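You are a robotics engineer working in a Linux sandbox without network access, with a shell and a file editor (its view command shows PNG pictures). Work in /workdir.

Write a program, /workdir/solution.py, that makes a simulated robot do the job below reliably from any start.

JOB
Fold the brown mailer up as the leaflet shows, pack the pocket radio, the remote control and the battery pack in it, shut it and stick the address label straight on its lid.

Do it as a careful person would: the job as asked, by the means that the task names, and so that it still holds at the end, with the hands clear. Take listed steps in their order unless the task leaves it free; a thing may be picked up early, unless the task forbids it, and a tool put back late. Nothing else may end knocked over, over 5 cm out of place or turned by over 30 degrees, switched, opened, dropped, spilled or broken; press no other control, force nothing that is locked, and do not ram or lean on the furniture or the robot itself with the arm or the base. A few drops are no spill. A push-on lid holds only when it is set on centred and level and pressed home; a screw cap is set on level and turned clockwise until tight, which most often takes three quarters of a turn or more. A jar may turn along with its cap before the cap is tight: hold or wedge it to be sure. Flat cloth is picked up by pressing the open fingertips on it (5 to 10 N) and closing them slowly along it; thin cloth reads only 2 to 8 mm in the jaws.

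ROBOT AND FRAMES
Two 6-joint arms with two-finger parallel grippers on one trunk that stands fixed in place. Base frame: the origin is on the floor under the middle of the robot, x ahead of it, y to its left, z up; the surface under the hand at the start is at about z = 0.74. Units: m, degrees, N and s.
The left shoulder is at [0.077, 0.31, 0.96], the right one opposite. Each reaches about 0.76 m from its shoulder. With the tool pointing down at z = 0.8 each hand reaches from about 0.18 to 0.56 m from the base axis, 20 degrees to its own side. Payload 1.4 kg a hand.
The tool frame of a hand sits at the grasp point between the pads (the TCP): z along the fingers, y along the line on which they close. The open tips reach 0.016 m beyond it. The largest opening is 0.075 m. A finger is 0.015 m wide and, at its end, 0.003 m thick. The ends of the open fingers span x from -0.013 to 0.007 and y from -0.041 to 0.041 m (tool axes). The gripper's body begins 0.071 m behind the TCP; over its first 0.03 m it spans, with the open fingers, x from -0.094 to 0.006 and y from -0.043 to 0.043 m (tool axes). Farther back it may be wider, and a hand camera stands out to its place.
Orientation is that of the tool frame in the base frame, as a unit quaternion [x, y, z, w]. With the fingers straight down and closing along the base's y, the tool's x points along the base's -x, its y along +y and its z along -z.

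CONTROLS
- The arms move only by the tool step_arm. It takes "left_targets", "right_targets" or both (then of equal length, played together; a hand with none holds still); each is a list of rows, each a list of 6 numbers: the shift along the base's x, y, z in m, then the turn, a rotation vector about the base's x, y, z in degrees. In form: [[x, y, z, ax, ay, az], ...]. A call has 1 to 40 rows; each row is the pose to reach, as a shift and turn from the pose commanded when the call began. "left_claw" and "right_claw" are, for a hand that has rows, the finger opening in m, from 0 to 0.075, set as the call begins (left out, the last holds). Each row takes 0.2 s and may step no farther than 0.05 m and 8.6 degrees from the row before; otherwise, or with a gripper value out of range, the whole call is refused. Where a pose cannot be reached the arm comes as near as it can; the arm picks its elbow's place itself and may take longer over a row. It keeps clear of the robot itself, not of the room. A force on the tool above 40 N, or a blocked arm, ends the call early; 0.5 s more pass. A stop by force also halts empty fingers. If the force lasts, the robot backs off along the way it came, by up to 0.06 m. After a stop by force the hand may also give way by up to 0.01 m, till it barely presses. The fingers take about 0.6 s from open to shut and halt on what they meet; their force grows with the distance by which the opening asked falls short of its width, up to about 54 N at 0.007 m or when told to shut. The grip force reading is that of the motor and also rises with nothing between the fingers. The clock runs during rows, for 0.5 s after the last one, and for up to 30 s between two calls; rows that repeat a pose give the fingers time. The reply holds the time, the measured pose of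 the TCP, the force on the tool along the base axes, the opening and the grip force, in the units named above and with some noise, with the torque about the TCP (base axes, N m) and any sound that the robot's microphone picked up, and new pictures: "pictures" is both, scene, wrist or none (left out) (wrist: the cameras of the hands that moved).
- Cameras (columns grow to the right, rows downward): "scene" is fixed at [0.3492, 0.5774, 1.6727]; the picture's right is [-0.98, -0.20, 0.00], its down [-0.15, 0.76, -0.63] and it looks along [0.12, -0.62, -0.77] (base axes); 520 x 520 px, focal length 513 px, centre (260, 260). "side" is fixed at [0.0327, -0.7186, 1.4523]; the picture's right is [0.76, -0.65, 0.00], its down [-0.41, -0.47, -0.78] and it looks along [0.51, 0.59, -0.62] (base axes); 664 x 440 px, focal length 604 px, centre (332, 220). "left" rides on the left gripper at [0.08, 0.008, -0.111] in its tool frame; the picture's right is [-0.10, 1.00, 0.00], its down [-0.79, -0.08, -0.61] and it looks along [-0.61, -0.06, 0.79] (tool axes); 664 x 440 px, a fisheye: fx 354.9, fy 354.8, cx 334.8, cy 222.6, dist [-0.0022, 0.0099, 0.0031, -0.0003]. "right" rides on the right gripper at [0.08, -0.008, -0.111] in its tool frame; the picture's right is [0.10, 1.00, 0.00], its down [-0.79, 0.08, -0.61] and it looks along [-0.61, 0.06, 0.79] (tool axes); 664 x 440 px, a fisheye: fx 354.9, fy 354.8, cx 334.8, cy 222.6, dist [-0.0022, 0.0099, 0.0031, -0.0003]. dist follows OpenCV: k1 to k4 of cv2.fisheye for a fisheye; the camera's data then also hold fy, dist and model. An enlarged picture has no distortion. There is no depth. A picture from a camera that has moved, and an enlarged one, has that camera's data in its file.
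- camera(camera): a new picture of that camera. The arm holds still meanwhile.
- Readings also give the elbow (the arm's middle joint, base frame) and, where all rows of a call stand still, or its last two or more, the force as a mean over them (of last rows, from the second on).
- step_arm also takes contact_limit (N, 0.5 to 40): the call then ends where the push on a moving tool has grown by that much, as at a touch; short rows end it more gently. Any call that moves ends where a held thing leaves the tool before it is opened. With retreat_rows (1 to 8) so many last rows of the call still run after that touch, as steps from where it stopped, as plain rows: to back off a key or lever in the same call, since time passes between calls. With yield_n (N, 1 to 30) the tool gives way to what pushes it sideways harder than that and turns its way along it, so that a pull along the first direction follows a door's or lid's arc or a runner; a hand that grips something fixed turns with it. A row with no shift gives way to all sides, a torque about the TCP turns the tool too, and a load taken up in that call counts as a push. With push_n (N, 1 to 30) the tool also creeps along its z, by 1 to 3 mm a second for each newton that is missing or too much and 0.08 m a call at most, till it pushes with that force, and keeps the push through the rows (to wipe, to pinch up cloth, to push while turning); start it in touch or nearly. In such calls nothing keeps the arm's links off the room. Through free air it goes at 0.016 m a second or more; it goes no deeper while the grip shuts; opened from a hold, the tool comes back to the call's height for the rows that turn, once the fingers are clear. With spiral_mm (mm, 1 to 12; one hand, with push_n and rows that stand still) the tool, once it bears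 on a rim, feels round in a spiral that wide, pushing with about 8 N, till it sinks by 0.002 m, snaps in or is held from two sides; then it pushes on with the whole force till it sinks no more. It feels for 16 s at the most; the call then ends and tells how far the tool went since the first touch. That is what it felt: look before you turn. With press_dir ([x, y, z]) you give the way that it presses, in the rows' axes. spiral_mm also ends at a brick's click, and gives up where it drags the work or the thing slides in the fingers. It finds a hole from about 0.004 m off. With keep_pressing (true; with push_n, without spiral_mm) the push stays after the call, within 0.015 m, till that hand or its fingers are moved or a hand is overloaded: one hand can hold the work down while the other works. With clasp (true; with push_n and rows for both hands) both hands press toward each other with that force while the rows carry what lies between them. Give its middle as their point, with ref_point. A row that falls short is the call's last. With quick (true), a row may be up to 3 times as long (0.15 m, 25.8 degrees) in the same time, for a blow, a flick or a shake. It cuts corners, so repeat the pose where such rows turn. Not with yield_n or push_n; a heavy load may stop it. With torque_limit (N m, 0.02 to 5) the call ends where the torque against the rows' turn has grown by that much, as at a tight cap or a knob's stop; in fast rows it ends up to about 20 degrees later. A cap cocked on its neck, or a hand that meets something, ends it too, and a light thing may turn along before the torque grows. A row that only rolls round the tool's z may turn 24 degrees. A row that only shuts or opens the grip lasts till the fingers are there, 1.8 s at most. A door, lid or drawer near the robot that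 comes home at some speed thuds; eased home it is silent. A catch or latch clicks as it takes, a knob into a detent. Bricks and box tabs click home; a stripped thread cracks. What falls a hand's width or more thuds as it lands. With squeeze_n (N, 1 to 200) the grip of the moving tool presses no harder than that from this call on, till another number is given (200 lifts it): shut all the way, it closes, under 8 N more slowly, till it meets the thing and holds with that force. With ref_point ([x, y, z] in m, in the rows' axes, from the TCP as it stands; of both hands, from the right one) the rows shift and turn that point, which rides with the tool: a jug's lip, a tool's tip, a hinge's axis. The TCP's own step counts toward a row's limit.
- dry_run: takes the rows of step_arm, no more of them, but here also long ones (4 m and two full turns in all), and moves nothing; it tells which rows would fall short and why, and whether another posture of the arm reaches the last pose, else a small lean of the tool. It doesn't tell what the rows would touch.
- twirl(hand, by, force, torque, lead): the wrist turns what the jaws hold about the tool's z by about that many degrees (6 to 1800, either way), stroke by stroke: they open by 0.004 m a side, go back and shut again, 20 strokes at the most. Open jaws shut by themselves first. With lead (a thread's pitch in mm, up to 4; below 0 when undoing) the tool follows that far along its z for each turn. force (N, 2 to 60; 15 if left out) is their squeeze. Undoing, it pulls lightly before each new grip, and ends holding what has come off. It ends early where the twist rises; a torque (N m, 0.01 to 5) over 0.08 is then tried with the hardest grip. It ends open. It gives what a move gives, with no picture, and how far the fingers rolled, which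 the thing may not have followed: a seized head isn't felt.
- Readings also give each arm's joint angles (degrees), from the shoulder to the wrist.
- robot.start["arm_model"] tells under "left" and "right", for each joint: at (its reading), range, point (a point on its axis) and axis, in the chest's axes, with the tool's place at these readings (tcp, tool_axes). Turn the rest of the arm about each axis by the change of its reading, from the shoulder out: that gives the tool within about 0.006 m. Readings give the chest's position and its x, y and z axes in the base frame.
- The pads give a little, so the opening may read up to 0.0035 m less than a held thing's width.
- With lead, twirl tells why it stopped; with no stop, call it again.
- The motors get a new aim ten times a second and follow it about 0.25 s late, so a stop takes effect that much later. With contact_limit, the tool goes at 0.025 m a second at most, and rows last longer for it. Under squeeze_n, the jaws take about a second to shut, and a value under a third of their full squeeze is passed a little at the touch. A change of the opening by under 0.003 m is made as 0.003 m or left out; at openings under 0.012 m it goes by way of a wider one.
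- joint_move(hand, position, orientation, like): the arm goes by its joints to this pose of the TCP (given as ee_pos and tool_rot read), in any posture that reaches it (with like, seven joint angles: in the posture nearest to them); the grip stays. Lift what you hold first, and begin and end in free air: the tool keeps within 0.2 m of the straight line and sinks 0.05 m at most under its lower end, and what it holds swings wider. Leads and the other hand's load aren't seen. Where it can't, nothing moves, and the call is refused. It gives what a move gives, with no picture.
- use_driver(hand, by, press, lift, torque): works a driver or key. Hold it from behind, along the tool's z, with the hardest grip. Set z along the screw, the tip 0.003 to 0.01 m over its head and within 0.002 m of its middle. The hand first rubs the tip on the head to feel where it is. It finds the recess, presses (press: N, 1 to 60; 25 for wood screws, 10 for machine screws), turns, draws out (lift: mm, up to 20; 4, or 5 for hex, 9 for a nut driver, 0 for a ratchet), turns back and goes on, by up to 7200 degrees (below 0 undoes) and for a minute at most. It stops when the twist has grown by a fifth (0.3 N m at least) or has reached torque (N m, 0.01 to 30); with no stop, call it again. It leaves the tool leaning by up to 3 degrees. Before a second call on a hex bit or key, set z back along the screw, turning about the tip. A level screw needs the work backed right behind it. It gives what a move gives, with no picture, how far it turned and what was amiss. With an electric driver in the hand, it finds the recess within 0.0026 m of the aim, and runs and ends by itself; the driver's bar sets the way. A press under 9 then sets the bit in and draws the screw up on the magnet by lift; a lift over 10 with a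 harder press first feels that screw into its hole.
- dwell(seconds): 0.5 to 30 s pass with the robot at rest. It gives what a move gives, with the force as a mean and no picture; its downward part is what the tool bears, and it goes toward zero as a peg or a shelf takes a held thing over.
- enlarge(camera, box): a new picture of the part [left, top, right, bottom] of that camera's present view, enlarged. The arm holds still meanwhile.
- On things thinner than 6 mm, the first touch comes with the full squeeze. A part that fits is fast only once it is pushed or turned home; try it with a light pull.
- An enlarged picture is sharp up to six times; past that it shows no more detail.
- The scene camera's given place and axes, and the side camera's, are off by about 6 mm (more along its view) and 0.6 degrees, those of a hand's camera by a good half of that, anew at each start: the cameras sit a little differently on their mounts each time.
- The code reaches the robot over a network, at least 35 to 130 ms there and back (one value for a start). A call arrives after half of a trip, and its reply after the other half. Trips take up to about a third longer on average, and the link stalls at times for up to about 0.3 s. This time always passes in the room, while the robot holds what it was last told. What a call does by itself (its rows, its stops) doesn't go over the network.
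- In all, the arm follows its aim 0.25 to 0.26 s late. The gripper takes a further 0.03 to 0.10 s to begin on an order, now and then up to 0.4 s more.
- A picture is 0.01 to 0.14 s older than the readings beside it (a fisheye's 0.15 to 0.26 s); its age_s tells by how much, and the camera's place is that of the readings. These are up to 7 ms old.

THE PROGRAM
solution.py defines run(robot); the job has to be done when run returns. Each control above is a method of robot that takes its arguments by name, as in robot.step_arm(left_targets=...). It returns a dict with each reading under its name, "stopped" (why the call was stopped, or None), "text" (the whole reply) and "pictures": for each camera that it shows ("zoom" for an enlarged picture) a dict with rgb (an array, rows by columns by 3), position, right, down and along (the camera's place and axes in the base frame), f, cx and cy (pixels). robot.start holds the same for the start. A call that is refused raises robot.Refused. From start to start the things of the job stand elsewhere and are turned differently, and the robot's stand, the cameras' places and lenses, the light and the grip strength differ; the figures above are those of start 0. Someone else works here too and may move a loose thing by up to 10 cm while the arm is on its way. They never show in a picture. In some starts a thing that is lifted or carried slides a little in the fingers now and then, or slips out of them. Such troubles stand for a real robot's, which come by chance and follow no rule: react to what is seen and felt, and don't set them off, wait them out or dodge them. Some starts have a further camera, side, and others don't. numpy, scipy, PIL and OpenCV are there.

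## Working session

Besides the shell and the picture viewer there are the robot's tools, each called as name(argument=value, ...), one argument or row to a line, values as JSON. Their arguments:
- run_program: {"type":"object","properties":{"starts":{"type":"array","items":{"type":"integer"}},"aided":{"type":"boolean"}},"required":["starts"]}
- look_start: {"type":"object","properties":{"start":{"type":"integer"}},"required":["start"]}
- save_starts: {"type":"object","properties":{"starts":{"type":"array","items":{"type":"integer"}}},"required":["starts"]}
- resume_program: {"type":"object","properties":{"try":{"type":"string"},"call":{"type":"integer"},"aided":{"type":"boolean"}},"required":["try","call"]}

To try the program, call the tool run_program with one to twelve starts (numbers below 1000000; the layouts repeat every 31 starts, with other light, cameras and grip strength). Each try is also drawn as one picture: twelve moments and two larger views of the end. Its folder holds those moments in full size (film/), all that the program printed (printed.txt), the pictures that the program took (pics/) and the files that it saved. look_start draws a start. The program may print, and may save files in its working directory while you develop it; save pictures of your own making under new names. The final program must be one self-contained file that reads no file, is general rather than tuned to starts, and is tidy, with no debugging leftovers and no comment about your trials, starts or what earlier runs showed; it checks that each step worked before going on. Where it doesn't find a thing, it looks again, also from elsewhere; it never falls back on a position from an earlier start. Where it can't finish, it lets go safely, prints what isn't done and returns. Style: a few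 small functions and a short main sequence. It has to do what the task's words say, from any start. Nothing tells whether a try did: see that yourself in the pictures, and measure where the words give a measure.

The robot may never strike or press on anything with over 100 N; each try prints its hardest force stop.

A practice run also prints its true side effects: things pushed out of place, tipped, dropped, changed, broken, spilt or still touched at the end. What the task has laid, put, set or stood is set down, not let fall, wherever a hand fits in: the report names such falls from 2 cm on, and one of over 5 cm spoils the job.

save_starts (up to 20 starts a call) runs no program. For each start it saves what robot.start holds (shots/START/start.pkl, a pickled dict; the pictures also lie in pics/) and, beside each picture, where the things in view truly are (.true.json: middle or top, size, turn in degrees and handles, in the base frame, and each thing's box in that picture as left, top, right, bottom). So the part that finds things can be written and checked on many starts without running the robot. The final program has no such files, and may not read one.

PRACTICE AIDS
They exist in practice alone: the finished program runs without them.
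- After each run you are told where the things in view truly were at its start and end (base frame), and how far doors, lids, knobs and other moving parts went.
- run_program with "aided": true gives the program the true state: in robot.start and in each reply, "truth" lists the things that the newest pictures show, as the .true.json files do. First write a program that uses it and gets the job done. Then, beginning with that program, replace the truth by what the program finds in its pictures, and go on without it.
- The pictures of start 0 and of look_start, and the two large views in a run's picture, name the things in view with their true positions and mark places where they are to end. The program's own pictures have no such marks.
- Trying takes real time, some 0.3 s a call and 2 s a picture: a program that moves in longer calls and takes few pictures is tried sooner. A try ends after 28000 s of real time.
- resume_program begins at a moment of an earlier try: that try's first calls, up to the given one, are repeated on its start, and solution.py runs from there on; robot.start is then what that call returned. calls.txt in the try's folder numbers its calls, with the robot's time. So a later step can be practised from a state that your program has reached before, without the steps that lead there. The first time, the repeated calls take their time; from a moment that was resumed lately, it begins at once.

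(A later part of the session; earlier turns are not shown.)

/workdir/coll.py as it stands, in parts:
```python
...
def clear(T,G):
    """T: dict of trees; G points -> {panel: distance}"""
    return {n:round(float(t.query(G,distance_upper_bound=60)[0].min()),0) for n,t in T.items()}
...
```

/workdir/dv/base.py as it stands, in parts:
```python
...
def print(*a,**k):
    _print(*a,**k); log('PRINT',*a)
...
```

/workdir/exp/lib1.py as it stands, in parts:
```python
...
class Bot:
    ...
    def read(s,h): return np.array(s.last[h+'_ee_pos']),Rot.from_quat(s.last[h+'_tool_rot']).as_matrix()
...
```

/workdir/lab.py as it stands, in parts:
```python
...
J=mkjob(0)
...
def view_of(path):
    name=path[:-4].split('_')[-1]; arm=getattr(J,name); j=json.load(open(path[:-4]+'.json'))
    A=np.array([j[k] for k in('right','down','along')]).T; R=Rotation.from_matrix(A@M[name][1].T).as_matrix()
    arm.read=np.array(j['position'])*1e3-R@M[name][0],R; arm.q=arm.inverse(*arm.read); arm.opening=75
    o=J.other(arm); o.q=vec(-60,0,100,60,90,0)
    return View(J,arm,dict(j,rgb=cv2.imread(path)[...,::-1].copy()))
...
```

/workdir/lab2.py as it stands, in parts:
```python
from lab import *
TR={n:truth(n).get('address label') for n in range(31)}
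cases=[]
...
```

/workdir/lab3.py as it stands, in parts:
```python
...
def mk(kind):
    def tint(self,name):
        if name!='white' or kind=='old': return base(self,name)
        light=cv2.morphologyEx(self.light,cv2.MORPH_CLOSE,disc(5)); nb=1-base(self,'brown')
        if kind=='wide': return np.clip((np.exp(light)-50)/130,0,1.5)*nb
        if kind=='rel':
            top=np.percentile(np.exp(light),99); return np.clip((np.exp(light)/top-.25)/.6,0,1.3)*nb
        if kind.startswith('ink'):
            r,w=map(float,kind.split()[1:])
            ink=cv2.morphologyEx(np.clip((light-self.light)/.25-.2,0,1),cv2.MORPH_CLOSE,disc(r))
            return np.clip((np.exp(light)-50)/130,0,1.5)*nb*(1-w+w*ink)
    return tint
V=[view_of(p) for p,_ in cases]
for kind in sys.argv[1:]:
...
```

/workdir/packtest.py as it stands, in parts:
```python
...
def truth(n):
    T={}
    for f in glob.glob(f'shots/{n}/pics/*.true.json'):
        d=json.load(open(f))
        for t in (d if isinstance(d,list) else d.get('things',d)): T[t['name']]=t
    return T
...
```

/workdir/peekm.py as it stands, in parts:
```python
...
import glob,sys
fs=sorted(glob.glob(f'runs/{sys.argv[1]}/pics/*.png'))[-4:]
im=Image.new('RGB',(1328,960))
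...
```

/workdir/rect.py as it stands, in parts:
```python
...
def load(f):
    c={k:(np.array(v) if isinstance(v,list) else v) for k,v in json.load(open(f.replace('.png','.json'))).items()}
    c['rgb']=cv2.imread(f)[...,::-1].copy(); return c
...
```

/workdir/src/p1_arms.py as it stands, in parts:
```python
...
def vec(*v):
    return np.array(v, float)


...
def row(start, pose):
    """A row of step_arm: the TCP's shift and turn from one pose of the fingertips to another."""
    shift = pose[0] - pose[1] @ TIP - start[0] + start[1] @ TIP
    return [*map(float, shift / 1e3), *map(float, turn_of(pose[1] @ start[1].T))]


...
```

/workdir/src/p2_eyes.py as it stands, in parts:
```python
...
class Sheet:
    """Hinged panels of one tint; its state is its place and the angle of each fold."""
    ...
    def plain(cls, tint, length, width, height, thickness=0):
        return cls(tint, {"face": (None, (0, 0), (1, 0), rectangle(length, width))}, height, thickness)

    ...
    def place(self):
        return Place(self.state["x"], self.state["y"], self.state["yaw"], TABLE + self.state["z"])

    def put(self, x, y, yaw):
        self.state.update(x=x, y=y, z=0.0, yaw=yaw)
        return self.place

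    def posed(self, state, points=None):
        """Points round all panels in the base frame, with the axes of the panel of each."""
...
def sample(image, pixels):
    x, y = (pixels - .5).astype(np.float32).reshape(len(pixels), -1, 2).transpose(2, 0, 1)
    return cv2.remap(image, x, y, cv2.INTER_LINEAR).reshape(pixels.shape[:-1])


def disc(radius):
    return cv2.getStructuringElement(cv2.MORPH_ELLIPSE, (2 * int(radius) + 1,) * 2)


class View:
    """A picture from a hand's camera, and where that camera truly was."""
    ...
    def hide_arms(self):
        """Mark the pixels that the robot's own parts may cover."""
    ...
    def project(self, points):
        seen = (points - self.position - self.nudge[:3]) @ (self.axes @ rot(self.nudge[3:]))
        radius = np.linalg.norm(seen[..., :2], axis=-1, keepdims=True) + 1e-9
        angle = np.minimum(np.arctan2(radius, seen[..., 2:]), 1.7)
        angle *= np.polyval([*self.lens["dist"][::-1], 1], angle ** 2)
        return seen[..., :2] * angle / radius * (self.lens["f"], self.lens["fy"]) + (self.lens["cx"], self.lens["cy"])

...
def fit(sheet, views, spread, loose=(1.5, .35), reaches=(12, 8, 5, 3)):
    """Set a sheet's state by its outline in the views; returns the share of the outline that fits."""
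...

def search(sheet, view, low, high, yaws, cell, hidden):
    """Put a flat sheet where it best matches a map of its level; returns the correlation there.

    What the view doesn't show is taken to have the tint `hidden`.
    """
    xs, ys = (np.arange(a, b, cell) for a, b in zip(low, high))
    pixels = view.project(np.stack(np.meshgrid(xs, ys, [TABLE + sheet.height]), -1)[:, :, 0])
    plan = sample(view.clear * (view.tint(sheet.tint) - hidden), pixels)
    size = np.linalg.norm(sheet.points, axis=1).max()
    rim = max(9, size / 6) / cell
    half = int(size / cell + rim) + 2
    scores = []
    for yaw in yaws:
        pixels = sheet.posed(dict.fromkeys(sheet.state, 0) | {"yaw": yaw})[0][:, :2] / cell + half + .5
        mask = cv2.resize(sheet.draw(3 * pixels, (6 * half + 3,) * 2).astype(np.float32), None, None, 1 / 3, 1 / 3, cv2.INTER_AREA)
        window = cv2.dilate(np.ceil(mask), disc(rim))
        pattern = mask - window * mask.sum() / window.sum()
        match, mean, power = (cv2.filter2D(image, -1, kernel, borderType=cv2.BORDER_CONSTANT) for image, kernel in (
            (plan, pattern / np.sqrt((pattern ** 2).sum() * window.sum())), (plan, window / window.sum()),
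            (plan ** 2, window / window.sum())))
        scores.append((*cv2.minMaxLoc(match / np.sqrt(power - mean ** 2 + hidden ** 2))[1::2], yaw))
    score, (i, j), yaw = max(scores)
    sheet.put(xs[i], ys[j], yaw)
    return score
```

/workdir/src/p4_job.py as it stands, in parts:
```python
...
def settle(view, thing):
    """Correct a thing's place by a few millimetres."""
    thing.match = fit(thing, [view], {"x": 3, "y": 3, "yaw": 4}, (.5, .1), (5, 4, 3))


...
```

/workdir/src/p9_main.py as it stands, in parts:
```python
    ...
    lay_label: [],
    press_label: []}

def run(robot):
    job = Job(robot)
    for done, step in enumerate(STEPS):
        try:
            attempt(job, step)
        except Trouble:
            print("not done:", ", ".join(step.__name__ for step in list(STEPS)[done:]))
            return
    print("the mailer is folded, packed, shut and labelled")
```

View /tmp/m.png

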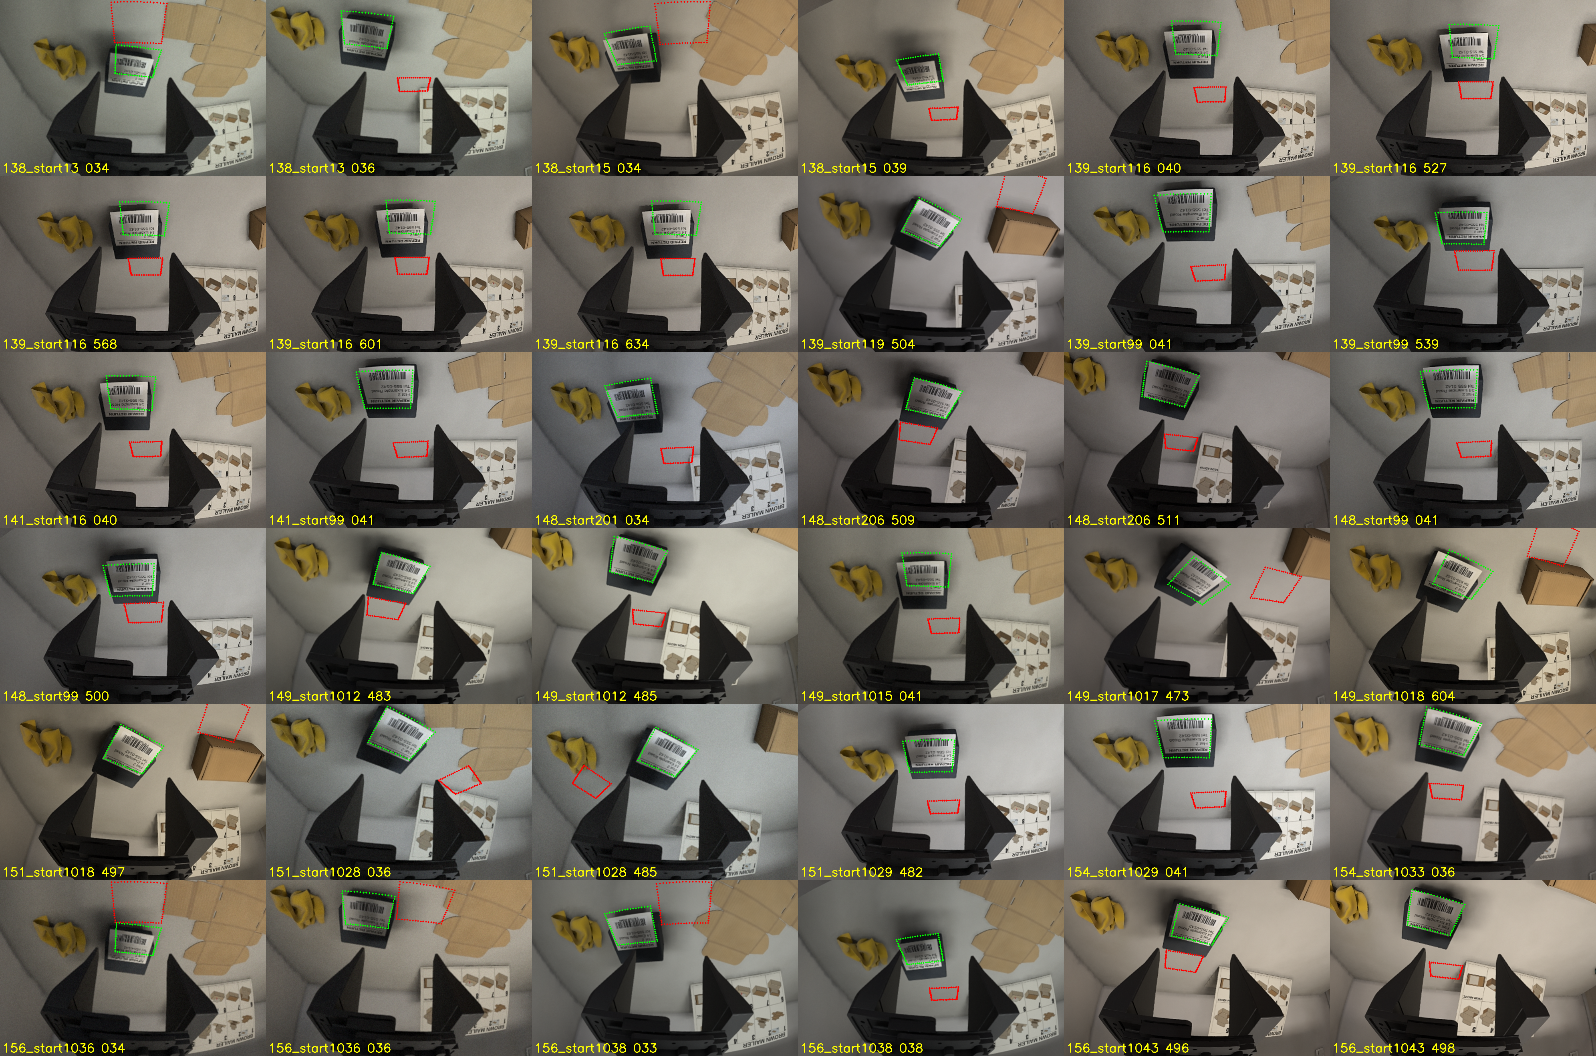

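```bash
cd /workdir; python3 - <<'E'
s=open('lab3.py').read()
s=s.replace("    return tint\n","""        if kind.startswith('log'):
            lo,span,r,w=map(float,kind.split()[1:])
            ink=np.clip((light-self.light)/.25-.4,0,1)*(light>4.2)*nb
            near=np.clip(cv2.GaussianBlur(ink,(0,0),r)/.04,0,1)
            return np.clip((light-lo)/span,0,2)*nb*(1-w+w*near)
    return tint
""")
open('lab3.py','w').write(s)
E
python3 lab3.py "log 4 1 10 0" "log 4 1 10 .6" "log 4 .8 10 .6" "log 4 1 6 .6" "log 4 1 10 .8" | cut -c1-330
```

```text
log 4 1 10 0 right place 76 of 113 | pass 65 | score pct [0.57 0.61 0.69 0.76] match pct [0.25 0.49 0.67 0.85] | wrong: [[0.64, 0.2], [0.59, 0.0], [0.59, 0.16], [0.59, 0.0], [0.61, 0.13], [0.61, 0.02], [0.6, 0.0], [0.6, 0.02], [0.6, 0.0], [0.61, 0.39], [0.59, 0.0], [0.58, 0.26], [0.59, 0.0], [0.58, 0.0], [0.59, 0.0], [0.57, 0.28
log 4 1 10 .6 right place 103 of 113 | pass 67 | score pct [0.5  0.56 0.65 0.74] match pct [0.27 0.33 0.5  0.73] | wrong: [[0.6, 0.19], [0.56, 0.0], [0.7, 0.0], [0.56, 0.08], [0.55, 0.0], [0.56, 0.15], [0.57, 0.36], [0.54, 0.08], [0.69, 0.0], [0.6, 0.34]]
log 4 .8 10 .6 right place 105 of 113 | pass 71 | score pct [0.52 0.57 0.65 0.75] match pct [0.29 0.35 0.5  0.74] | wrong: [[0.61, 0.27], [0.58, 0.0], [0.71, 0.05], [0.58, 0.34], [0.58, 0.42], [0.56, 0.12], [0.7, 0.03], [0.62, 0.39]]
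log 4 1 6 .6 right place 108 of 113 | pass 57 | score pct [0.53 0.58 0.64 0.72] match pct [0.34 0.37 0.45 0.59] | wrong: [[0.54, 0.22], [0.54, 0.35], [0.73, 0.41], [0.52, 0.16], [0.59, 0.49]]
log 4 1 10 .8 right place 104 of 113 | pass 65 | score pct [0.53 0.57 0.65 0.74] match pct [0.31 0.36 0.46 0.71] | wrong: [[0.56, 0.17], [0.71, 0.19], [0.58, 0.08], [0.58, 0.0], [0.59, 0.37], [0.72, 0.34], [0.55, 0.2], [0.7, 0.06], [0.64, 0.43]]
```

```bash
cd /workdir; cat > lab4.py <<'E'
from lab import *
cases=pickle.load(open('labcases.pkl','rb'))
base=View.tint; P={}
def tint(self,name):
    if name not in('white','print'): return base(self,name)
    light=cv2.morphologyEx(self.light,cv2.MORPH_CLOSE,disc(5)); nb=1-base(self,'brown')
    white=np.clip((light-P['lo'])/P['span'],0,2)*nb if P['lo']<10 else np.clip((np.exp(light)-P['lo'])/P['span'],0,1.5)*nb
    if name=='white': return white
    ink=np.clip((light-self.light)/.25-.4,0,1)*np.minimum(1,2*white)
    return np.minimum(white,1)*(1-P['w']+P['w']*np.clip(cv2.GaussianBlur(ink,(0,0),P['r'])/P['k'],0,1))
View.tint=tint
V=[view_of(p) for p,_ in cases]
for kind in sys.argv[1:]:
    P.update(zip(('lo','span','r','k','w','twice'),map(float,kind.split()))); res=[]
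    for v,(p,pose) in zip(V,cases):
        v.nudge=np.zeros(6); t=deepcopy(J.label); spot=pose[:2]+(20,-20); t.tint='print'
        s=search(t,v,spot-250,spot+250,range(*t.yaws,4),2,.12); t.tint='white'; a=t.place.pose
        if P['twice']==2: fit(t,[v],dict(x=5,y=5,yaw=4),(.5,.1),(9,6))
        elif P['twice']: settle(v,t)
        settle(v,t); e=t.place.pose-pose
        res.append((s,t.match,(abs(e)<(45,45,9)).all(),*abs(t.place.pose-a),abs(e[2])))
    r=np.array(res,float); ok=r[:,2]>0
    print(kind,'| right',ok.sum(),'| pass',(ok&(r[:,0]>.5)&(r[:,1]>.55)).sum(),(ok&(r[:,0]>.5)&(r[:,1]>.45)).sum(),'| score',np.percentile(r[ok,0],(0,5,25,50)).round(2),'match',np.percentile(r[ok,1],(0,5,25,50)).round(2),'moved',np.percentile(r[ok,3:],90,axis=0).round(1),'| wrong:',r[~ok,:2].round(2).tolist())
E
python3 lab4.py "50 130 6 .04 .7 1" "4 .8 6 .04 .7 1" "4 .8 6 .04 .7 2" > /tmp/a.txt & python3 lab4.py "4 .8 6 .03 1 2" "4 .8 8 .04 .8 2" "4 .7 5 .03 .8 2" > /tmp/b.txt; wait; cat /tmp/a.txt /tmp/b.txt | cut -c1-300
```

```text
50 130 6 .04 .7 1 | right 108 | pass 62 70 | score [0.5  0.56 0.62 0.7 ] match [0.15 0.2  0.39 0.7 ] moved [5.3 5.1 5.9 3.4] | wrong: [[0.52, 0.08], [0.51, 0.18], [0.53, 0.16], [0.48, 0.09], [0.57, 0.17]]
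4 .8 6 .04 .7 1 | right 102 | pass 55 59 | score [0.54 0.58 0.62 0.69] match [0.11 0.21 0.38 0.61] moved [6.4 6.9 6.6 4.2] | wrong: [[0.73, 0.23], [0.62, 0.0], [0.6, 0.15], [0.68, 0.13], [0.55, 0.17], [0.68, 0.15], [0.65, 0.12], [0.7, 0.13], [0.56, 0.09], [0.63, 0.0], [0.58, 0.2]]
4 .8 6 .04 .7 2 | right 102 | pass 64 68 | score [0.54 0.58 0.62 0.69] match [0.14 0.2  0.42 0.75] moved [ 7.3 11.2  7.4  3.7] | wrong: [[0.73, 0.23], [0.62, 0.06], [0.6, 0.14], [0.61, 0.11], [0.68, 0.13], [0.55, 0.17], [0.68, 0.13], [0.65, 0.12], [0.7, 0.13], [0.56, 0.12], [0.63, 0.0]]
4 .8 6 .03 1 2 | right 102 | pass 63 70 | score [0.54 0.59 0.63 0.69] match [0.14 0.2  0.41 0.75] moved [ 8.1  8.7 10.6  3.3] | wrong: [[0.73, 0.23], [0.62, 0.06], [0.61, 0.12], [0.67, 0.13], [0.58, 0.18], [0.66, 0.11], [0.68, 0.13], [0.59, 0.11], [0.56, 0.12], [0.63, 0.0], [0.59, 0.18]]
4 .8 8 .04 .8 2 | right 105 | pass 72 77 | score [0.54 0.59 0.62 0.68] match [0.15 0.18 0.42 0.78] moved [7.  6.7 5.4 3.1] | wrong: [[0.68, 0.03], [0.72, 0.12], [0.61, 0.17], [0.71, 0.12], [0.7, 0.12], [0.73, 0.12], [0.58, 0.12], [0.69, 0.0]]
4 .7 5 .03 .8 2 | right 103 | pass 51 69 | score [0.54 0.59 0.62 0.68] match [0.2  0.2  0.43 0.54] moved [10.3 13.   8.3  3.3] | wrong: [[0.61, 0.17], [0.75, 0.23], [0.6, 0.25], [0.61, 0.14], [0.65, 0.13], [0.52, 0.2], [0.65, 0.13], [0.66, 0.13], [0.57, 0.12], [0.55, 0.11]]
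```

```bash
cd /workdir; cat >> lab4.py <<'E'
ims=[]
for v,(p,pose),k,m in zip(V,cases,ok,r[:,1]):
    if k and m<.5 and len(ims)<18:
        v.nudge=np.zeros(6); t=deepcopy(J.label); spot=pose[:2]+(20,-20); t.tint='print'
        search(t,v,spot-250,spot+250,range(*t.yaws,4),2,.12); t.tint='white'
        S=4; c=v.project(t.place.base((0,0,75))).astype(int); 
        crop=lambda im:cv2.resize(cv2.getRectSubPix(im,(200,170),tuple(map(float,c))),None,None,1.3,1.3)
        im=v.lens['rgb'].copy(); w=np.dstack([np.clip(v.tint('white')*140,0,255)]*3).astype(np.uint8)
        for q in v.project(t.posed(t.state)[0]): cv2.circle(im,tuple(map(int,q)),1,(255,0,0),-1)
        fit(t,[v],dict(x=5,y=5,yaw=4),(.5,.1),(9,6)); settle(v,t)
        for q in v.project(t.posed(t.state)[0]): cv2.circle(w,tuple(map(int,q)),1,(0,255,0),-1)
        ims.append(np.hstack([crop(im),crop(w)]))
ims=ims[::2]; ims+=[ims[0]*0]*(-len(ims)%3)
cv2.imwrite('/tmp/m.png',np.vstack([np.hstack(ims[i:i+3]) for i in range(0,len(ims),3)])[...,::-1])
E
python3 lab4.py "4 .8 8 .04 .8 2" | cut -c1-60
```

```text
4 .8 8 .04 .8 2 | right 105 | pass 72 77 | score [0.54 0.59 
```

View /tmp/m.png

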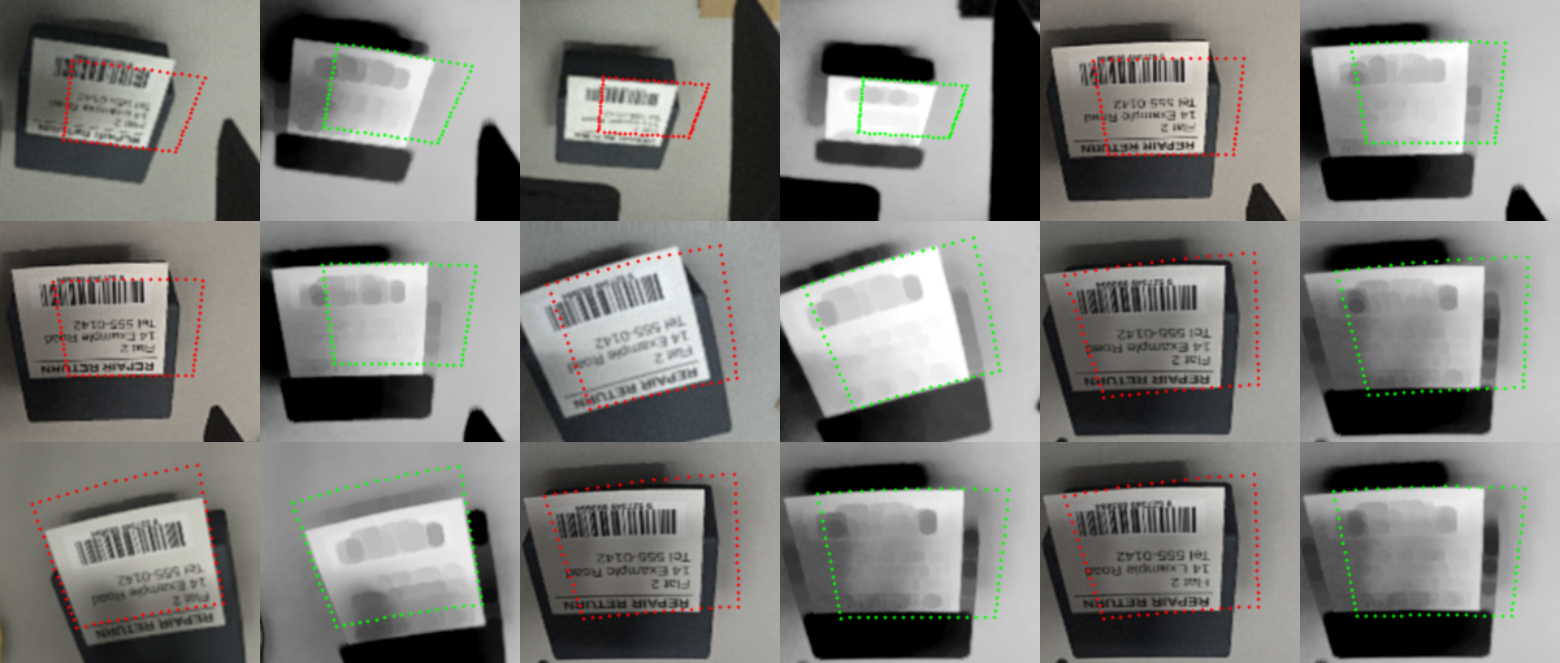

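```bash
cd /workdir; cat > lab5.py <<'E'
from lab import *
cases=pickle.load(open('labcases.pkl','rb'))
base=View.tint; P={}
def tint(self,name):
    if name !='white': return base(self,name)
    light=cv2.morphologyEx(self.light,cv2.MORPH_CLOSE,disc(P['r'])); nb=1-base(self,'brown')
    return np.clip((light-P['lo'])/P['span'],0,P['top'])*nb if P['lo']<10 else np.clip((np.exp(light)-P['lo'])/P['span'],0,P['top'])*nb
View.tint=tint
V=[view_of(p) for p,_ in cases]
for kind in sys.argv[1:]:
    P.update(zip(('lo','span','top','r','reach'),map(float,kind.split()))); res=[]
    for v,(p,pose) in zip(V,cases):
        v.nudge=np.zeros(6); t=deepcopy(J.label); spot=pose[:2]+(20,-20)
        pr=Sheet.plain('keys',80,70,75); s0=search(pr,v,spot-250,spot+250,(-120,-90,-60),4,.12); spot=pr.place.pose[:2]
        s=search(t,v,spot-P['reach'],spot+P['reach'],range(*t.yaws,4),2,.12); a=t.place.pose
        settle(v,t); e=t.place.pose-pose
        res.append((s,t.match,(abs(e)<(45,45,9)).all(),*abs(t.place.pose[:2]-spot),abs(e[2]),(abs(spot-pose[:2])<50).all(),s0))
    r=np.array(res,float); ok=r[:,2]>0
    print(kind,'| print',r[:,6].sum(),'right',ok.sum(),'| pass',(ok&(r[:,0]>.5)&(r[:,1]>.55)).sum(),(ok&(r[:,0]>.5)&(r[:,1]>.45)).sum(),'| score',np.percentile(r[ok,0],(0,5,25,50)).round(2),'match',np.percentile(r[ok,1],(0,5,25,50)).round(2),'moved',np.percentile(r[ok,3:6],90,axis=0).round(1),'| wrong:',r[~ok][:,[0,1,6]].round(2).tolist())
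E
python3 lab5.py "50 130 1.5 5 90" "50 130 1.5 5 110" "4 .8 2 5 90" > /tmp/a.txt & python3 lab5.py "4 .8 2 4 90" "40 110 2 4 90" "4 .8 2 3 80" > /tmp/b.txt; wait; cat /tmp/a.txt /tmp/b.txt | cut -c1-330
```

```text
50 130 1.5 5 90 | print 82.0 right 74 | pass 54 59 | score [0.5  0.53 0.64 0.76] match [0.14 0.15 0.55 0.82] moved [47.7 38.   3.1] | wrong: [[0.69, 0.07, 1.0], [0.51, 0.0, 0.0], [0.64, 0.14, 1.0], [0.63, 0.06, 1.0], [0.5, 0.06, 0.0], [0.6, 0.12, 1.0], [0.54, 0.09, 0.0], [0.55, 0.03, 0.0], [0.46, 0.03, 0.0], [0.49, 0.06, 0.0], [
50 130 1.5 5 110 | print 82.0 right 69 | pass 56 61 | score [0.5  0.52 0.62 0.78] match [0.12 0.14 0.67 0.85] moved [52.2 30.6  2.9] | wrong: [[0.66, 0.12, 0.0], [0.5, 0.22, 0.0], [0.61, 0.27, 1.0], [0.58, 0.23, 1.0], [0.48, 0.06, 0.0], [0.51, 0.0, 1.0], [0.54, 0.0, 0.0], [0.51, 0.02, 0.0], [0.51, 0.06, 0.0], [0.73, 0.09, 0.0], 
4 .8 2 5 90 | print 82.0 right 72 | pass 52 58 | score [0.55 0.58 0.7  0.74] match [0.14 0.15 0.51 0.79] moved [47.6 38.   3.1] | wrong: [[0.71, 0.07, 1.0], [0.61, 0.23, 1.0], [0.6, 0.17, 0.0], [0.68, 0.12, 1.0], [0.66, 0.08, 1.0], [0.61, 0.19, 0.0], [0.64, 0.12, 1.0], [0.65, 0.12, 0.0], [0.61, 0.05, 0.0], [0.56, 0.03, 0.0], [0.
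4 .8 2 4 90 | print 82.0 right 73 | pass 55 68 | score [0.57 0.59 0.69 0.74] match [0.15 0.41 0.59 0.8 ] moved [47.6 29.2  3. ] | wrong: [[0.7, 0.07, 1.0], [0.61, 0.22, 1.0], [0.61, 0.17, 0.0], [0.67, 0.12, 1.0], [0.66, 0.09, 1.0], [0.61, 0.19, 0.0], [0.59, 0.11, 1.0], [0.65, 0.11, 0.0], [0.61, 0.08, 0.0], [0.55, 0.06, 0.0], [0.
40 110 2 4 90 | print 82.0 right 74 | pass 57 67 | score [0.55 0.56 0.68 0.76] match [0.14 0.36 0.6  0.85] moved [47.7 30.1  3.3] | wrong: [[0.69, 0.07, 1.0], [0.56, 0.02, 0.0], [0.65, 0.11, 1.0], [0.64, 0.09, 1.0], [0.57, 0.02, 0.0], [0.58, 0.11, 1.0], [0.6, 0.09, 0.0], [0.58, 0.05, 0.0], [0.53, 0.03, 0.0], [0.61, 0.08, 1.0], [
4 .8 2 3 80 | print 82.0 right 72 | pass 55 70 | score [0.52 0.57 0.65 0.73] match [0.14 0.49 0.56 0.86] moved [46.8 26.8  3.1] | wrong: [[0.65, 0.06, 1.0], [0.56, 0.2, 0.0], [0.72, 0.21, 1.0], [0.65, 0.12, 1.0], [0.52, 0.2, 0.0], [0.64, 0.17, 1.0], [0.58, 0.08, 0.0], [0.61, 0.14, 0.0], [0.6, 0.16, 0.0], [0.56, 0.06, 0.0], [0.66
```

```bash
cd /workdir; cat > lab6.py <<'E'
from lab import *
import inspect
cases=pickle.load(open('labcases.pkl','rb'))
base=View.tint; P={}
def tint(self,name):
    if name !='white': return base(self,name)
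    light=cv2.morphologyEx(self.light,cv2.MORPH_CLOSE,disc(P['r'])); nb=1-base(self,'brown')
    return np.clip((light-P['lo'])/P['span'],0,P['top'])*nb if P['lo']<10 else np.clip((np.exp(light)-P['lo'])/P['span'],0,P['top'])*nb
View.tint=tint
src=open('src/p2_eyes.py').read(); src=src[src.index('def search'):]
src=src.replace("plan = sample(view.clear * (view.tint(sheet.tint) - hidden), pixels)","tint = view.tint(sheet.tint); plan = sample(view.clear * (tint - max(hidden, P['m']*np.median(tint[view.clear > 0]))), pixels)")
exec(src)
V=[view_of(p) for p,_ in cases]
for kind in sys.argv[1:]:
    P.update(zip(('lo','span','top','r','m'),map(float,kind.split()))); res=[]
    for v,(p,pose) in zip(V,cases):
        v.nudge=np.zeros(6); t=deepcopy(J.label); spot=pose[:2]+(20,-20)
        s=search(t,v,spot-250,spot+250,range(*t.yaws,4),2,.12); a=t.place.pose
        settle(v,t); e=t.place.pose-pose
        res.append((s,t.match,(abs(e)<(45,45,9)).all(),abs(e[2])))
    r=np.array(res,float); ok=r[:,2]>0
    print(kind,'| right',ok.sum(),'| pass',(ok&(r[:,0]>.5)&(r[:,1]>.55)).sum(),(ok&(r[:,0]>.5)&(r[:,1]>.45)).sum(),'| score',np.percentile(r[ok,0],(0,5,25,50)).round(2),'match',np.percentile(r[ok,1],(0,5,25,50)).round(2),'| wrong:',r[~ok][:,[0,1]].round(2).tolist())
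E
python3 lab6.py "50 130 1.5 5 1" "50 130 1.5 4 1" "4 .8 2 5 1" > /tmp/a.txt & python3 lab6.py "4 .8 2 4 1" "40 110 2 4 1" "3.8 .8 2 3 1" > /tmp/b.txt; wait; cat /tmp/a.txt /tmp/b.txt | cut -c1-330
```

```text
50 130 1.5 5 1 | right 91 | pass 72 85 | score [0.49 0.51 0.62 0.77] match [0.19 0.45 0.61 0.78] | wrong: [[0.53, 0.24], [0.52, 0.19], [0.52, 0.17], [0.53, 0.26], [0.58, 0.4], [0.5, 0.25], [0.51, 0.29], [0.52, 0.25], [0.44, 0.11], [0.5, 0.27], [0.46, 0.4], [0.47, 0.26], [0.46, 0.0], [0.54, 0.4], [0.54, 0.4], [0.51, 0.26], [0.48,
50 130 1.5 4 1 | right 95 | pass 74 90 | score [0.49 0.52 0.61 0.73] match [0.34 0.47 0.6  0.76] | wrong: [[0.53, 0.25], [0.52, 0.23], [0.52, 0.17], [0.53, 0.25], [0.58, 0.4], [0.51, 0.25], [0.52, 0.25], [0.44, 0.11], [0.49, 0.3], [0.47, 0.0], [0.54, 0.4], [0.54, 0.4], [0.51, 0.26], [0.5, 0.22], [0.51, 0.15], [0.51, 0.22], [0.52
4 .8 2 5 1 | right 98 | pass 76 91 | score [0.48 0.53 0.58 0.73] match [0.23 0.41 0.63 0.78] | wrong: [[0.56, 0.25], [0.53, 0.24], [0.54, 0.22], [0.54, 0.26], [0.6, 0.41], [0.53, 0.26], [0.47, 0.11], [0.5, 0.0], [0.48, 0.0], [0.56, 0.41], [0.56, 0.41], [0.54, 0.21], [0.53, 0.2], [0.55, 0.25], [0.49, 0.45]]
4 .8 2 4 1 | right 103 | pass 82 102 | score [0.53 0.56 0.6  0.71] match [0.39 0.48 0.64 0.8 ] | wrong: [[0.56, 0.25], [0.54, 0.29], [0.54, 0.26], [0.54, 0.26], [0.6, 0.41], [0.47, 0.11], [0.48, 0.0], [0.54, 0.21], [0.54, 0.25], [0.55, 0.29]]
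40 110 2 4 1 | right 98 | pass 80 95 | score [0.5  0.53 0.57 0.73] match [0.36 0.48 0.66 0.81] | wrong: [[0.55, 0.22], [0.53, 0.29], [0.53, 0.19], [0.54, 0.27], [0.59, 0.4], [0.53, 0.25], [0.46, 0.09], [0.51, 0.3], [0.49, 0.0], [0.56, 0.4], [0.55, 0.4], [0.53, 0.26], [0.53, 0.18], [0.53, 0.2], [0.54, 0.26]]
3.8 .8 2 3 1 | right 107 | pass 84 102 | score [0.51 0.57 0.63 0.7 ] match [0.21 0.46 0.59 0.77] | wrong: [[0.56, 0.25], [0.54, 0.27], [0.49, 0.0], [0.55, 0.24], [0.54, 0.29], [0.55, 0.26]]
```

```bash
cd /workdir; cat > lab7.py <<'E'
from lab import *
base=View.tint; P={}
def tint(self,name):
    if name !='white' or not P: return base(self,name)
    light=cv2.morphologyEx(self.light,cv2.MORPH_CLOSE,disc(P['r'])); nb=1-base(self,'brown')
    return np.clip((light-4)/.8,0,P['top'])*nb
View.tint=tint
src=open('src/p2_eyes.py').read(); src=src[src.index('def search'):]
src=src.replace("plan = sample(view.clear * (view.tint(sheet.tint) - hidden), pixels)","tint = view.tint(sheet.tint); plan = sample(view.clear * (tint - max(hidden, bool(P)*np.median(tint[view.clear > 0]))), pixels)")
exec(src)
TR={n:truth(n).get('address label') for n in range(31)}
R=[];L=[]
for d in sorted(glob.glob('runs/149_*')+glob.glob('runs/151_*')+glob.glob('runs/156_*')):
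    if 'labelled' not in open(d+'/printed.txt').read() or 'press_label' in open(d+'/printed.txt').read(): continue
    pics=sorted(glob.glob(d+'/pics/*.png')); T=TR[int(d.split('start')[1])%31]
    v=view_of(pics[-8]); v.arm.opening=36; v.in_way=((v.arm,v.q,36,3),); v.hide_arms()
    t=deepcopy(J.label); t.put(T['centre'][0]*1e3,T['centre'][1]*1e3,T['yaw']); P.clear()
    fit(t,[v],dict(x=15,y=15,z=10,yaw=5),(.5,.1),(40,30,20,12,8,5,4,3)); st=dict(t.state); row=[]
    for p in ({},dict(r=4,top=2),dict(r=5,top=2)):
        P.clear(); P.update(p); t.state.update(st); t.state['x']+=3; t.state['y']-=3; t.state['z']+=2; v.nudge=np.zeros(6)
        m=fit(t,[v],dict(x=6,y=6,z=6,yaw=3),(.5,.1),(12,8,5,4,3)); row+=[m,*[t.state[k]-st[k] for k in('x','y','z','yaw')]]
    R.append(row)
    for k in (-6,-1):
        v=view_of(pics[k]); row=[]; t=Sheet.plain('white',100,91,70.5); P.clear(); spot=vec(440,20)
        search(t,v,spot-150,spot+150,range(-130,-49,4),2,.12); settle(v,t); pose=t.place.pose
        for p in ({},dict(r=4,top=2),dict(r=5,top=2)):
            P.clear(); P.update(p); v.nudge=np.zeros(6); t.put(*pose+(3,-3,1)); settle(v,t); m=t.match
            s=search(t,v,pose[:2]-130,pose[:2]+130,pose[2]+np.arange(-12,13,4),2,.12); row+=[m,s,abs(t.place.pose-pose).max()]
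        L.append(row)
np.set_printoptions(precision=2,suppress=True,linewidth=200)
R=np.array(R); L=np.array(L); print(len(R)); print(np.percentile(R,(0,10,50,90,100),axis=0)); print(np.percentile(L[::2],(0,10,50,90,100),axis=0)); print(np.percentile(L[1::2],(0,10,50,90,100),axis=0))
E
python3 lab7.py
```

```text
33
[[  0.5   -2.74  -0.7   -0.99  -0.28   0.5   -7.91 -10.93  -4.97  -1.07   0.52  -7.85 -11.15  -5.83  -2.61]
 [  0.64  -0.89  -0.27  -0.24  -0.12   0.65  -2.89  -1.43  -0.3   -0.66   0.64  -2.71  -3.21  -0.66  -0.6 ]
 [  0.79  -0.02  -0.08   0.05   0.     0.79  -0.45  -0.34   0.42  -0.02   0.79  -0.03  -0.31   0.15   0.  ]
 [  0.93   0.32   0.13   0.87   0.24   0.96   1.84   0.05   1.8    0.22   0.98   2.01   0.07   2.21   0.3 ]
 [  1.     1.09   0.7    2.09   0.9    1.     5.94   0.79   7.65   1.9    1.     6.78   1.06   7.6    1.8 ]]
[[ 0.    0.53  0.    0.    0.51  0.    0.    0.51  0.  ]
 [ 0.44  0.66  0.    0.47  0.67  0.    0.44  0.67  0.  ]
 [ 0.75  0.76  0.    0.77  0.82  0.    0.76  0.82  2.  ]
 [ 0.89  0.85  5.6   0.89  0.88  4.    0.89  0.88  4.  ]
 [ 0.92  0.86 86.    0.92  0.9  88.    0.92  0.9  88.  ]]
[[ 0.    0.47  0.    0.    0.46  0.    0.    0.46  0.  ]
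 [ 0.2   0.58  0.    0.2   0.54  0.    0.22  0.54  0.  ]
 [ 0.78  0.79  0.    0.8   0.84  0.    0.78  0.84  0.  ]
 [ 0.98  0.86 84.    1.    0.9  81.2   1.    0.9  81.2 ]
 [ 1.    0.87 92.    1.    0.91 92.    1.    0.91 92.  ]]
```

```bash
cd /workdir; python3 - <<'E'
s=open('lab7.py').read()
s=s.replace("R=[];L=[]","R=[];L=[];ims=[]").replace("; row=[]\n    for p in ({},dict(r=4","; row=[]; im=v.lens['rgb'].copy()\n    for p in ({},dict(r=4",1)
s=s.replace("for k in('x','y','z','yaw')]]\n","for k in('x','y','z','yaw')]]\n        if p.get('r')!=5:\n            for q in v.project(t.posed(t.state)[0]): cv2.circle(im,tuple(map(int,q)),2,(0,255,0) if p else (255,0,0),-1)\n")
s=s.replace("    R.append(row)\n","    R.append(row)\n    if min(row[0],row[5])<.66 or np.abs(row[6:9]).max()>2.5: cv2.putText(im,'%s %.2f %.2f'%(d[5:],row[0],row[5]),(5,430),0,1,(255,255,0),2); ims.append(cv2.resize(im,(400,265)))\n    continue\n")
s=s[:s.index("np.set_print")]+"ims+=[ims[0]*0]*(-len(ims)%4)\ncv2.imwrite('/tmp/m.png',np.vstack([np.hstack(ims[i:i+4]) for i in range(0,len(ims),4)])[...,::-1])\n"
open('lab8.py','w').write(s)
E
python3 lab8.py
```

```text
(no output)
```

View /tmp/m.png

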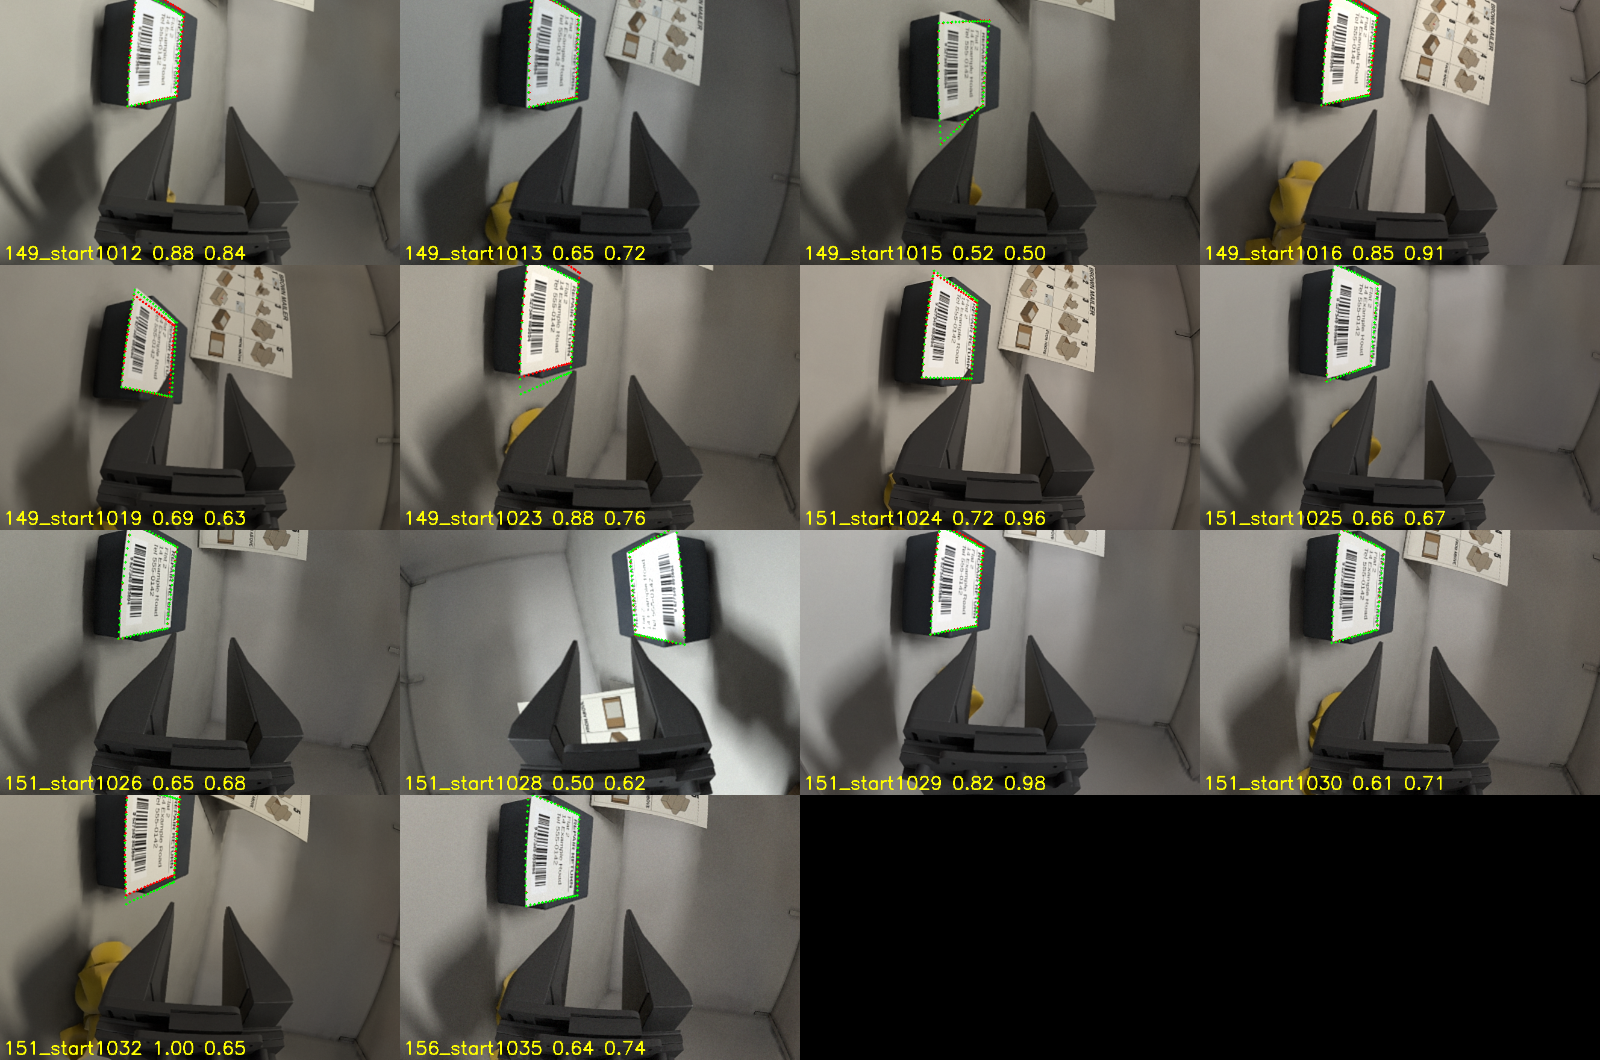

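```bash
cd /workdir; sed -i 's|return np.clip((light-4)/.8,0,P\[.top.\])\*nb|return np.clip((np.exp(light)-50)/130,0,P["top"])*nb|; s|dict(r=4,top=2),dict(r=5,top=2)|dict(r=5,top=1.3),dict(r=4,top=1.3)|g' lab7.py; python3 lab7.py > /tmp/a.txt & python3 lab6.py "50 130 1.3 5 1" "50 130 1.3 4 1" "50 130 1 5 1" | cut -c1-420; wait; cat /tmp/a.txt
```

```text
50 130 1.3 5 1 | right 91 | pass 69 85 | score [0.49 0.51 0.62 0.74] match [0.19 0.45 0.56 0.76] | wrong: [[0.53, 0.24], [0.52, 0.19], [0.52, 0.17], [0.53, 0.26], [0.58, 0.4], [0.5, 0.25], [0.51, 0.29], [0.52, 0.25], [0.44, 0.11], [0.5, 0.27], [0.46, 0.4], [0.47, 0.26], [0.46, 0.0], [0.54, 0.4], [0.54, 0.4], [0.51, 0.26], [0.48, 0.25], [0.5, 0.22], [0.51, 0.15], [0.51, 0.22], [0.52, 0.25], [0.5, 0.49]]
50 130 1.3 4 1 | right 95 | pass 72 89 | score [0.49 0.52 0.61 0.73] match [0.34 0.47 0.59 0.74] | wrong: [[0.53, 0.25], [0.52, 0.23], [0.52, 0.17], [0.53, 0.25], [0.58, 0.4], [0.51, 0.25], [0.52, 0.25], [0.44, 0.11], [0.49, 0.3], [0.47, 0.0], [0.54, 0.4], [0.54, 0.4], [0.51, 0.26], [0.5, 0.22], [0.51, 0.15], [0.51, 0.22], [0.52, 0.26], [0.5, 0.49]]
50 130 1 5 1 | right 90 | pass 51 82 | score [0.42 0.51 0.59 0.68] match [0.31 0.45 0.51 0.62] | wrong: [[0.53, 0.24], [0.52, 0.19], [0.52, 0.17], [0.53, 0.26], [0.58, 0.4], [0.5, 0.25], [0.52, 0.25], [0.44, 0.11], [0.5, 0.27], [0.49, 0.3], [0.47, 0.26], [0.53, 0.2], [0.46, 0.0], [0.54, 0.4], [0.54, 0.4], [0.51, 0.26], [0.48, 0.28], [0.5, 0.22], [0.51, 0.15], [0.51, 0.22], [0.52, 0.25], [0.49, 0.3], [0.42, 0.13]]
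33
[[ 0.5  -2.74 -0.7  -0.99 -0.28  0.52 -7.68 -1.33 -4.48 -0.58  0.52 -7.8  -3.16 -4.62 -0.87]
 [ 0.64 -0.89 -0.27 -0.24 -0.12  0.67 -0.97 -0.75 -1.08 -0.3   0.67 -1.01 -0.74 -1.07 -0.37]
 [ 0.79 -0.02 -0.08  0.05  0.    0.81  0.48 -0.06 -0.28  0.02  0.83  0.15 -0.18  0.03  0.02]
 [ 0.93  0.32  0.13  0.87  0.24  0.98  1.43  0.35  0.79  0.21  1.    1.45  0.1   0.92  0.3 ]
 [ 1.    1.09  0.7   2.09  0.9   1.    6.23  1.1   7.64  0.67  1.    5.9   0.99  7.77  0.58]]
[[ 0.    0.53  0.    0.    0.48  0.    0.    0.48  0.  ]
 [ 0.44  0.66  0.    0.49  0.65  0.    0.48  0.65  0.  ]
 [ 0.75  0.76  0.    0.72  0.81  0.    0.71  0.81  0.  ]
 [ 0.89  0.85  5.6   0.89  0.87  5.6   0.89  0.87  5.6 ]
 [ 0.92  0.86 86.    0.92  0.88 88.    0.92  0.88 88.  ]]
[[ 0.    0.47  0.    0.    0.48  0.    0.    0.48  0.  ]
 [ 0.2   0.58  0.    0.2   0.56  0.    0.22  0.56  0.  ]
 [ 0.78  0.79  0.    0.78  0.82  0.    0.78  0.82  0.  ]
 [ 0.98  0.86 84.    0.98  0.89 81.2   0.98  0.89 81.2 ]
 [ 1.    0.87 92.    1.    0.91 92.    1.    0.91 92.  ]]
```

```bash
cd /workdir; python3 - <<'E'
s=open('lab6.py').read()
s=s.replace("exec(src)","src=src.replace('minMaxLoc(match /','minMaxLoc(printed * match /').replace('    scores = []','    scores = []; printed = cv2.blur(sample(view.clear * view.tint(\"keys\"), pixels), (25, 25)) > P[\"t\"]')\nexec(src)")
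s=s.replace("'r','m')","'r','m','t')").replace("(ok&(r[:,0]>.5)&(r[:,1]>.45)).sum()","(ok&(r[:,0]>.5)&(r[:,1]>.45)).sum(),(ok&(r[:,0]>.4)&(r[:,1]>.45)).sum()")
open('lab6.py','w').write(s)
E
python3 lab6.py "50 130 1 5 0 .08" "50 130 1 5 0 .14" "50 130 1 5 1 .08" > /tmp/a.txt & python3 lab6.py "50 130 1.3 5 0 .08" "50 130 1.3 5 1 .08" "50 130 1 5 1 .14" > /tmp/b.txt; wait; cat /tmp/a.txt /tmp/b.txt | cut -c1-330
```

```text
50 130 1 5 0 .08 | right 101 | pass 55 84 91 | score [0.44 0.48 0.52 0.66] match [0.16 0.31 0.51 0.62] | wrong: [[0.5, 0.16], [0.45, 0.11], [0.39, 0.34], [0.44, 0.22], [0.55, 0.18], [0.44, 0.09], [0.7, 0.22], [0.7, 0.22], [0.71, 0.22], [0.41, 0.11], [0.44, 0.35], [0.66, 0.17]]
50 130 1 5 0 .14 | right 105 | pass 55 87 94 | score [0.44 0.48 0.52 0.66] match [0.16 0.32 0.5  0.6 ] | wrong: [[0.5, 0.16], [0.45, 0.11], [0.57, 0.0], [0.38, 0.4], [0.44, 0.22], [0.44, 0.1], [0.41, 0.11], [0.44, 0.35]]
50 130 1 5 1 .08 | right 105 | pass 54 85 96 | score [0.41 0.47 0.52 0.66] match [0.22 0.41 0.51 0.6 ] | wrong: [[0.47, 0.15], [0.45, 0.11], [0.37, 0.34], [0.53, 0.2], [0.43, 0.09], [0.48, 0.28], [0.45, 0.07], [0.41, 0.11]]
50 130 1.3 5 0 .08 | right 105 | pass 73 91 97 | score [0.44 0.48 0.53 0.71] match [0.19 0.35 0.53 0.75] | wrong: [[0.5, 0.07], [0.45, 0.11], [0.39, 0.34], [0.44, 0.22], [0.45, 0.08], [0.46, 0.07], [0.41, 0.11], [0.47, 0.35]]
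50 130 1.3 5 1 .08 | right 106 | pass 72 89 99 | score [0.41 0.47 0.52 0.71] match [0.19 0.4  0.53 0.75] | wrong: [[0.48, 0.07], [0.45, 0.11], [0.37, 0.34], [0.44, 0.08], [0.47, 0.23], [0.45, 0.08], [0.41, 0.11]]
50 130 1 5 1 .14 | right 107 | pass 54 86 96 | score [0.34 0.46 0.52 0.66] match [0.22 0.41 0.5  0.59] | wrong: [[0.47, 0.15], [0.45, 0.11], [0.43, 0.1], [0.48, 0.28], [0.45, 0.07], [0.41, 0.11]]
```

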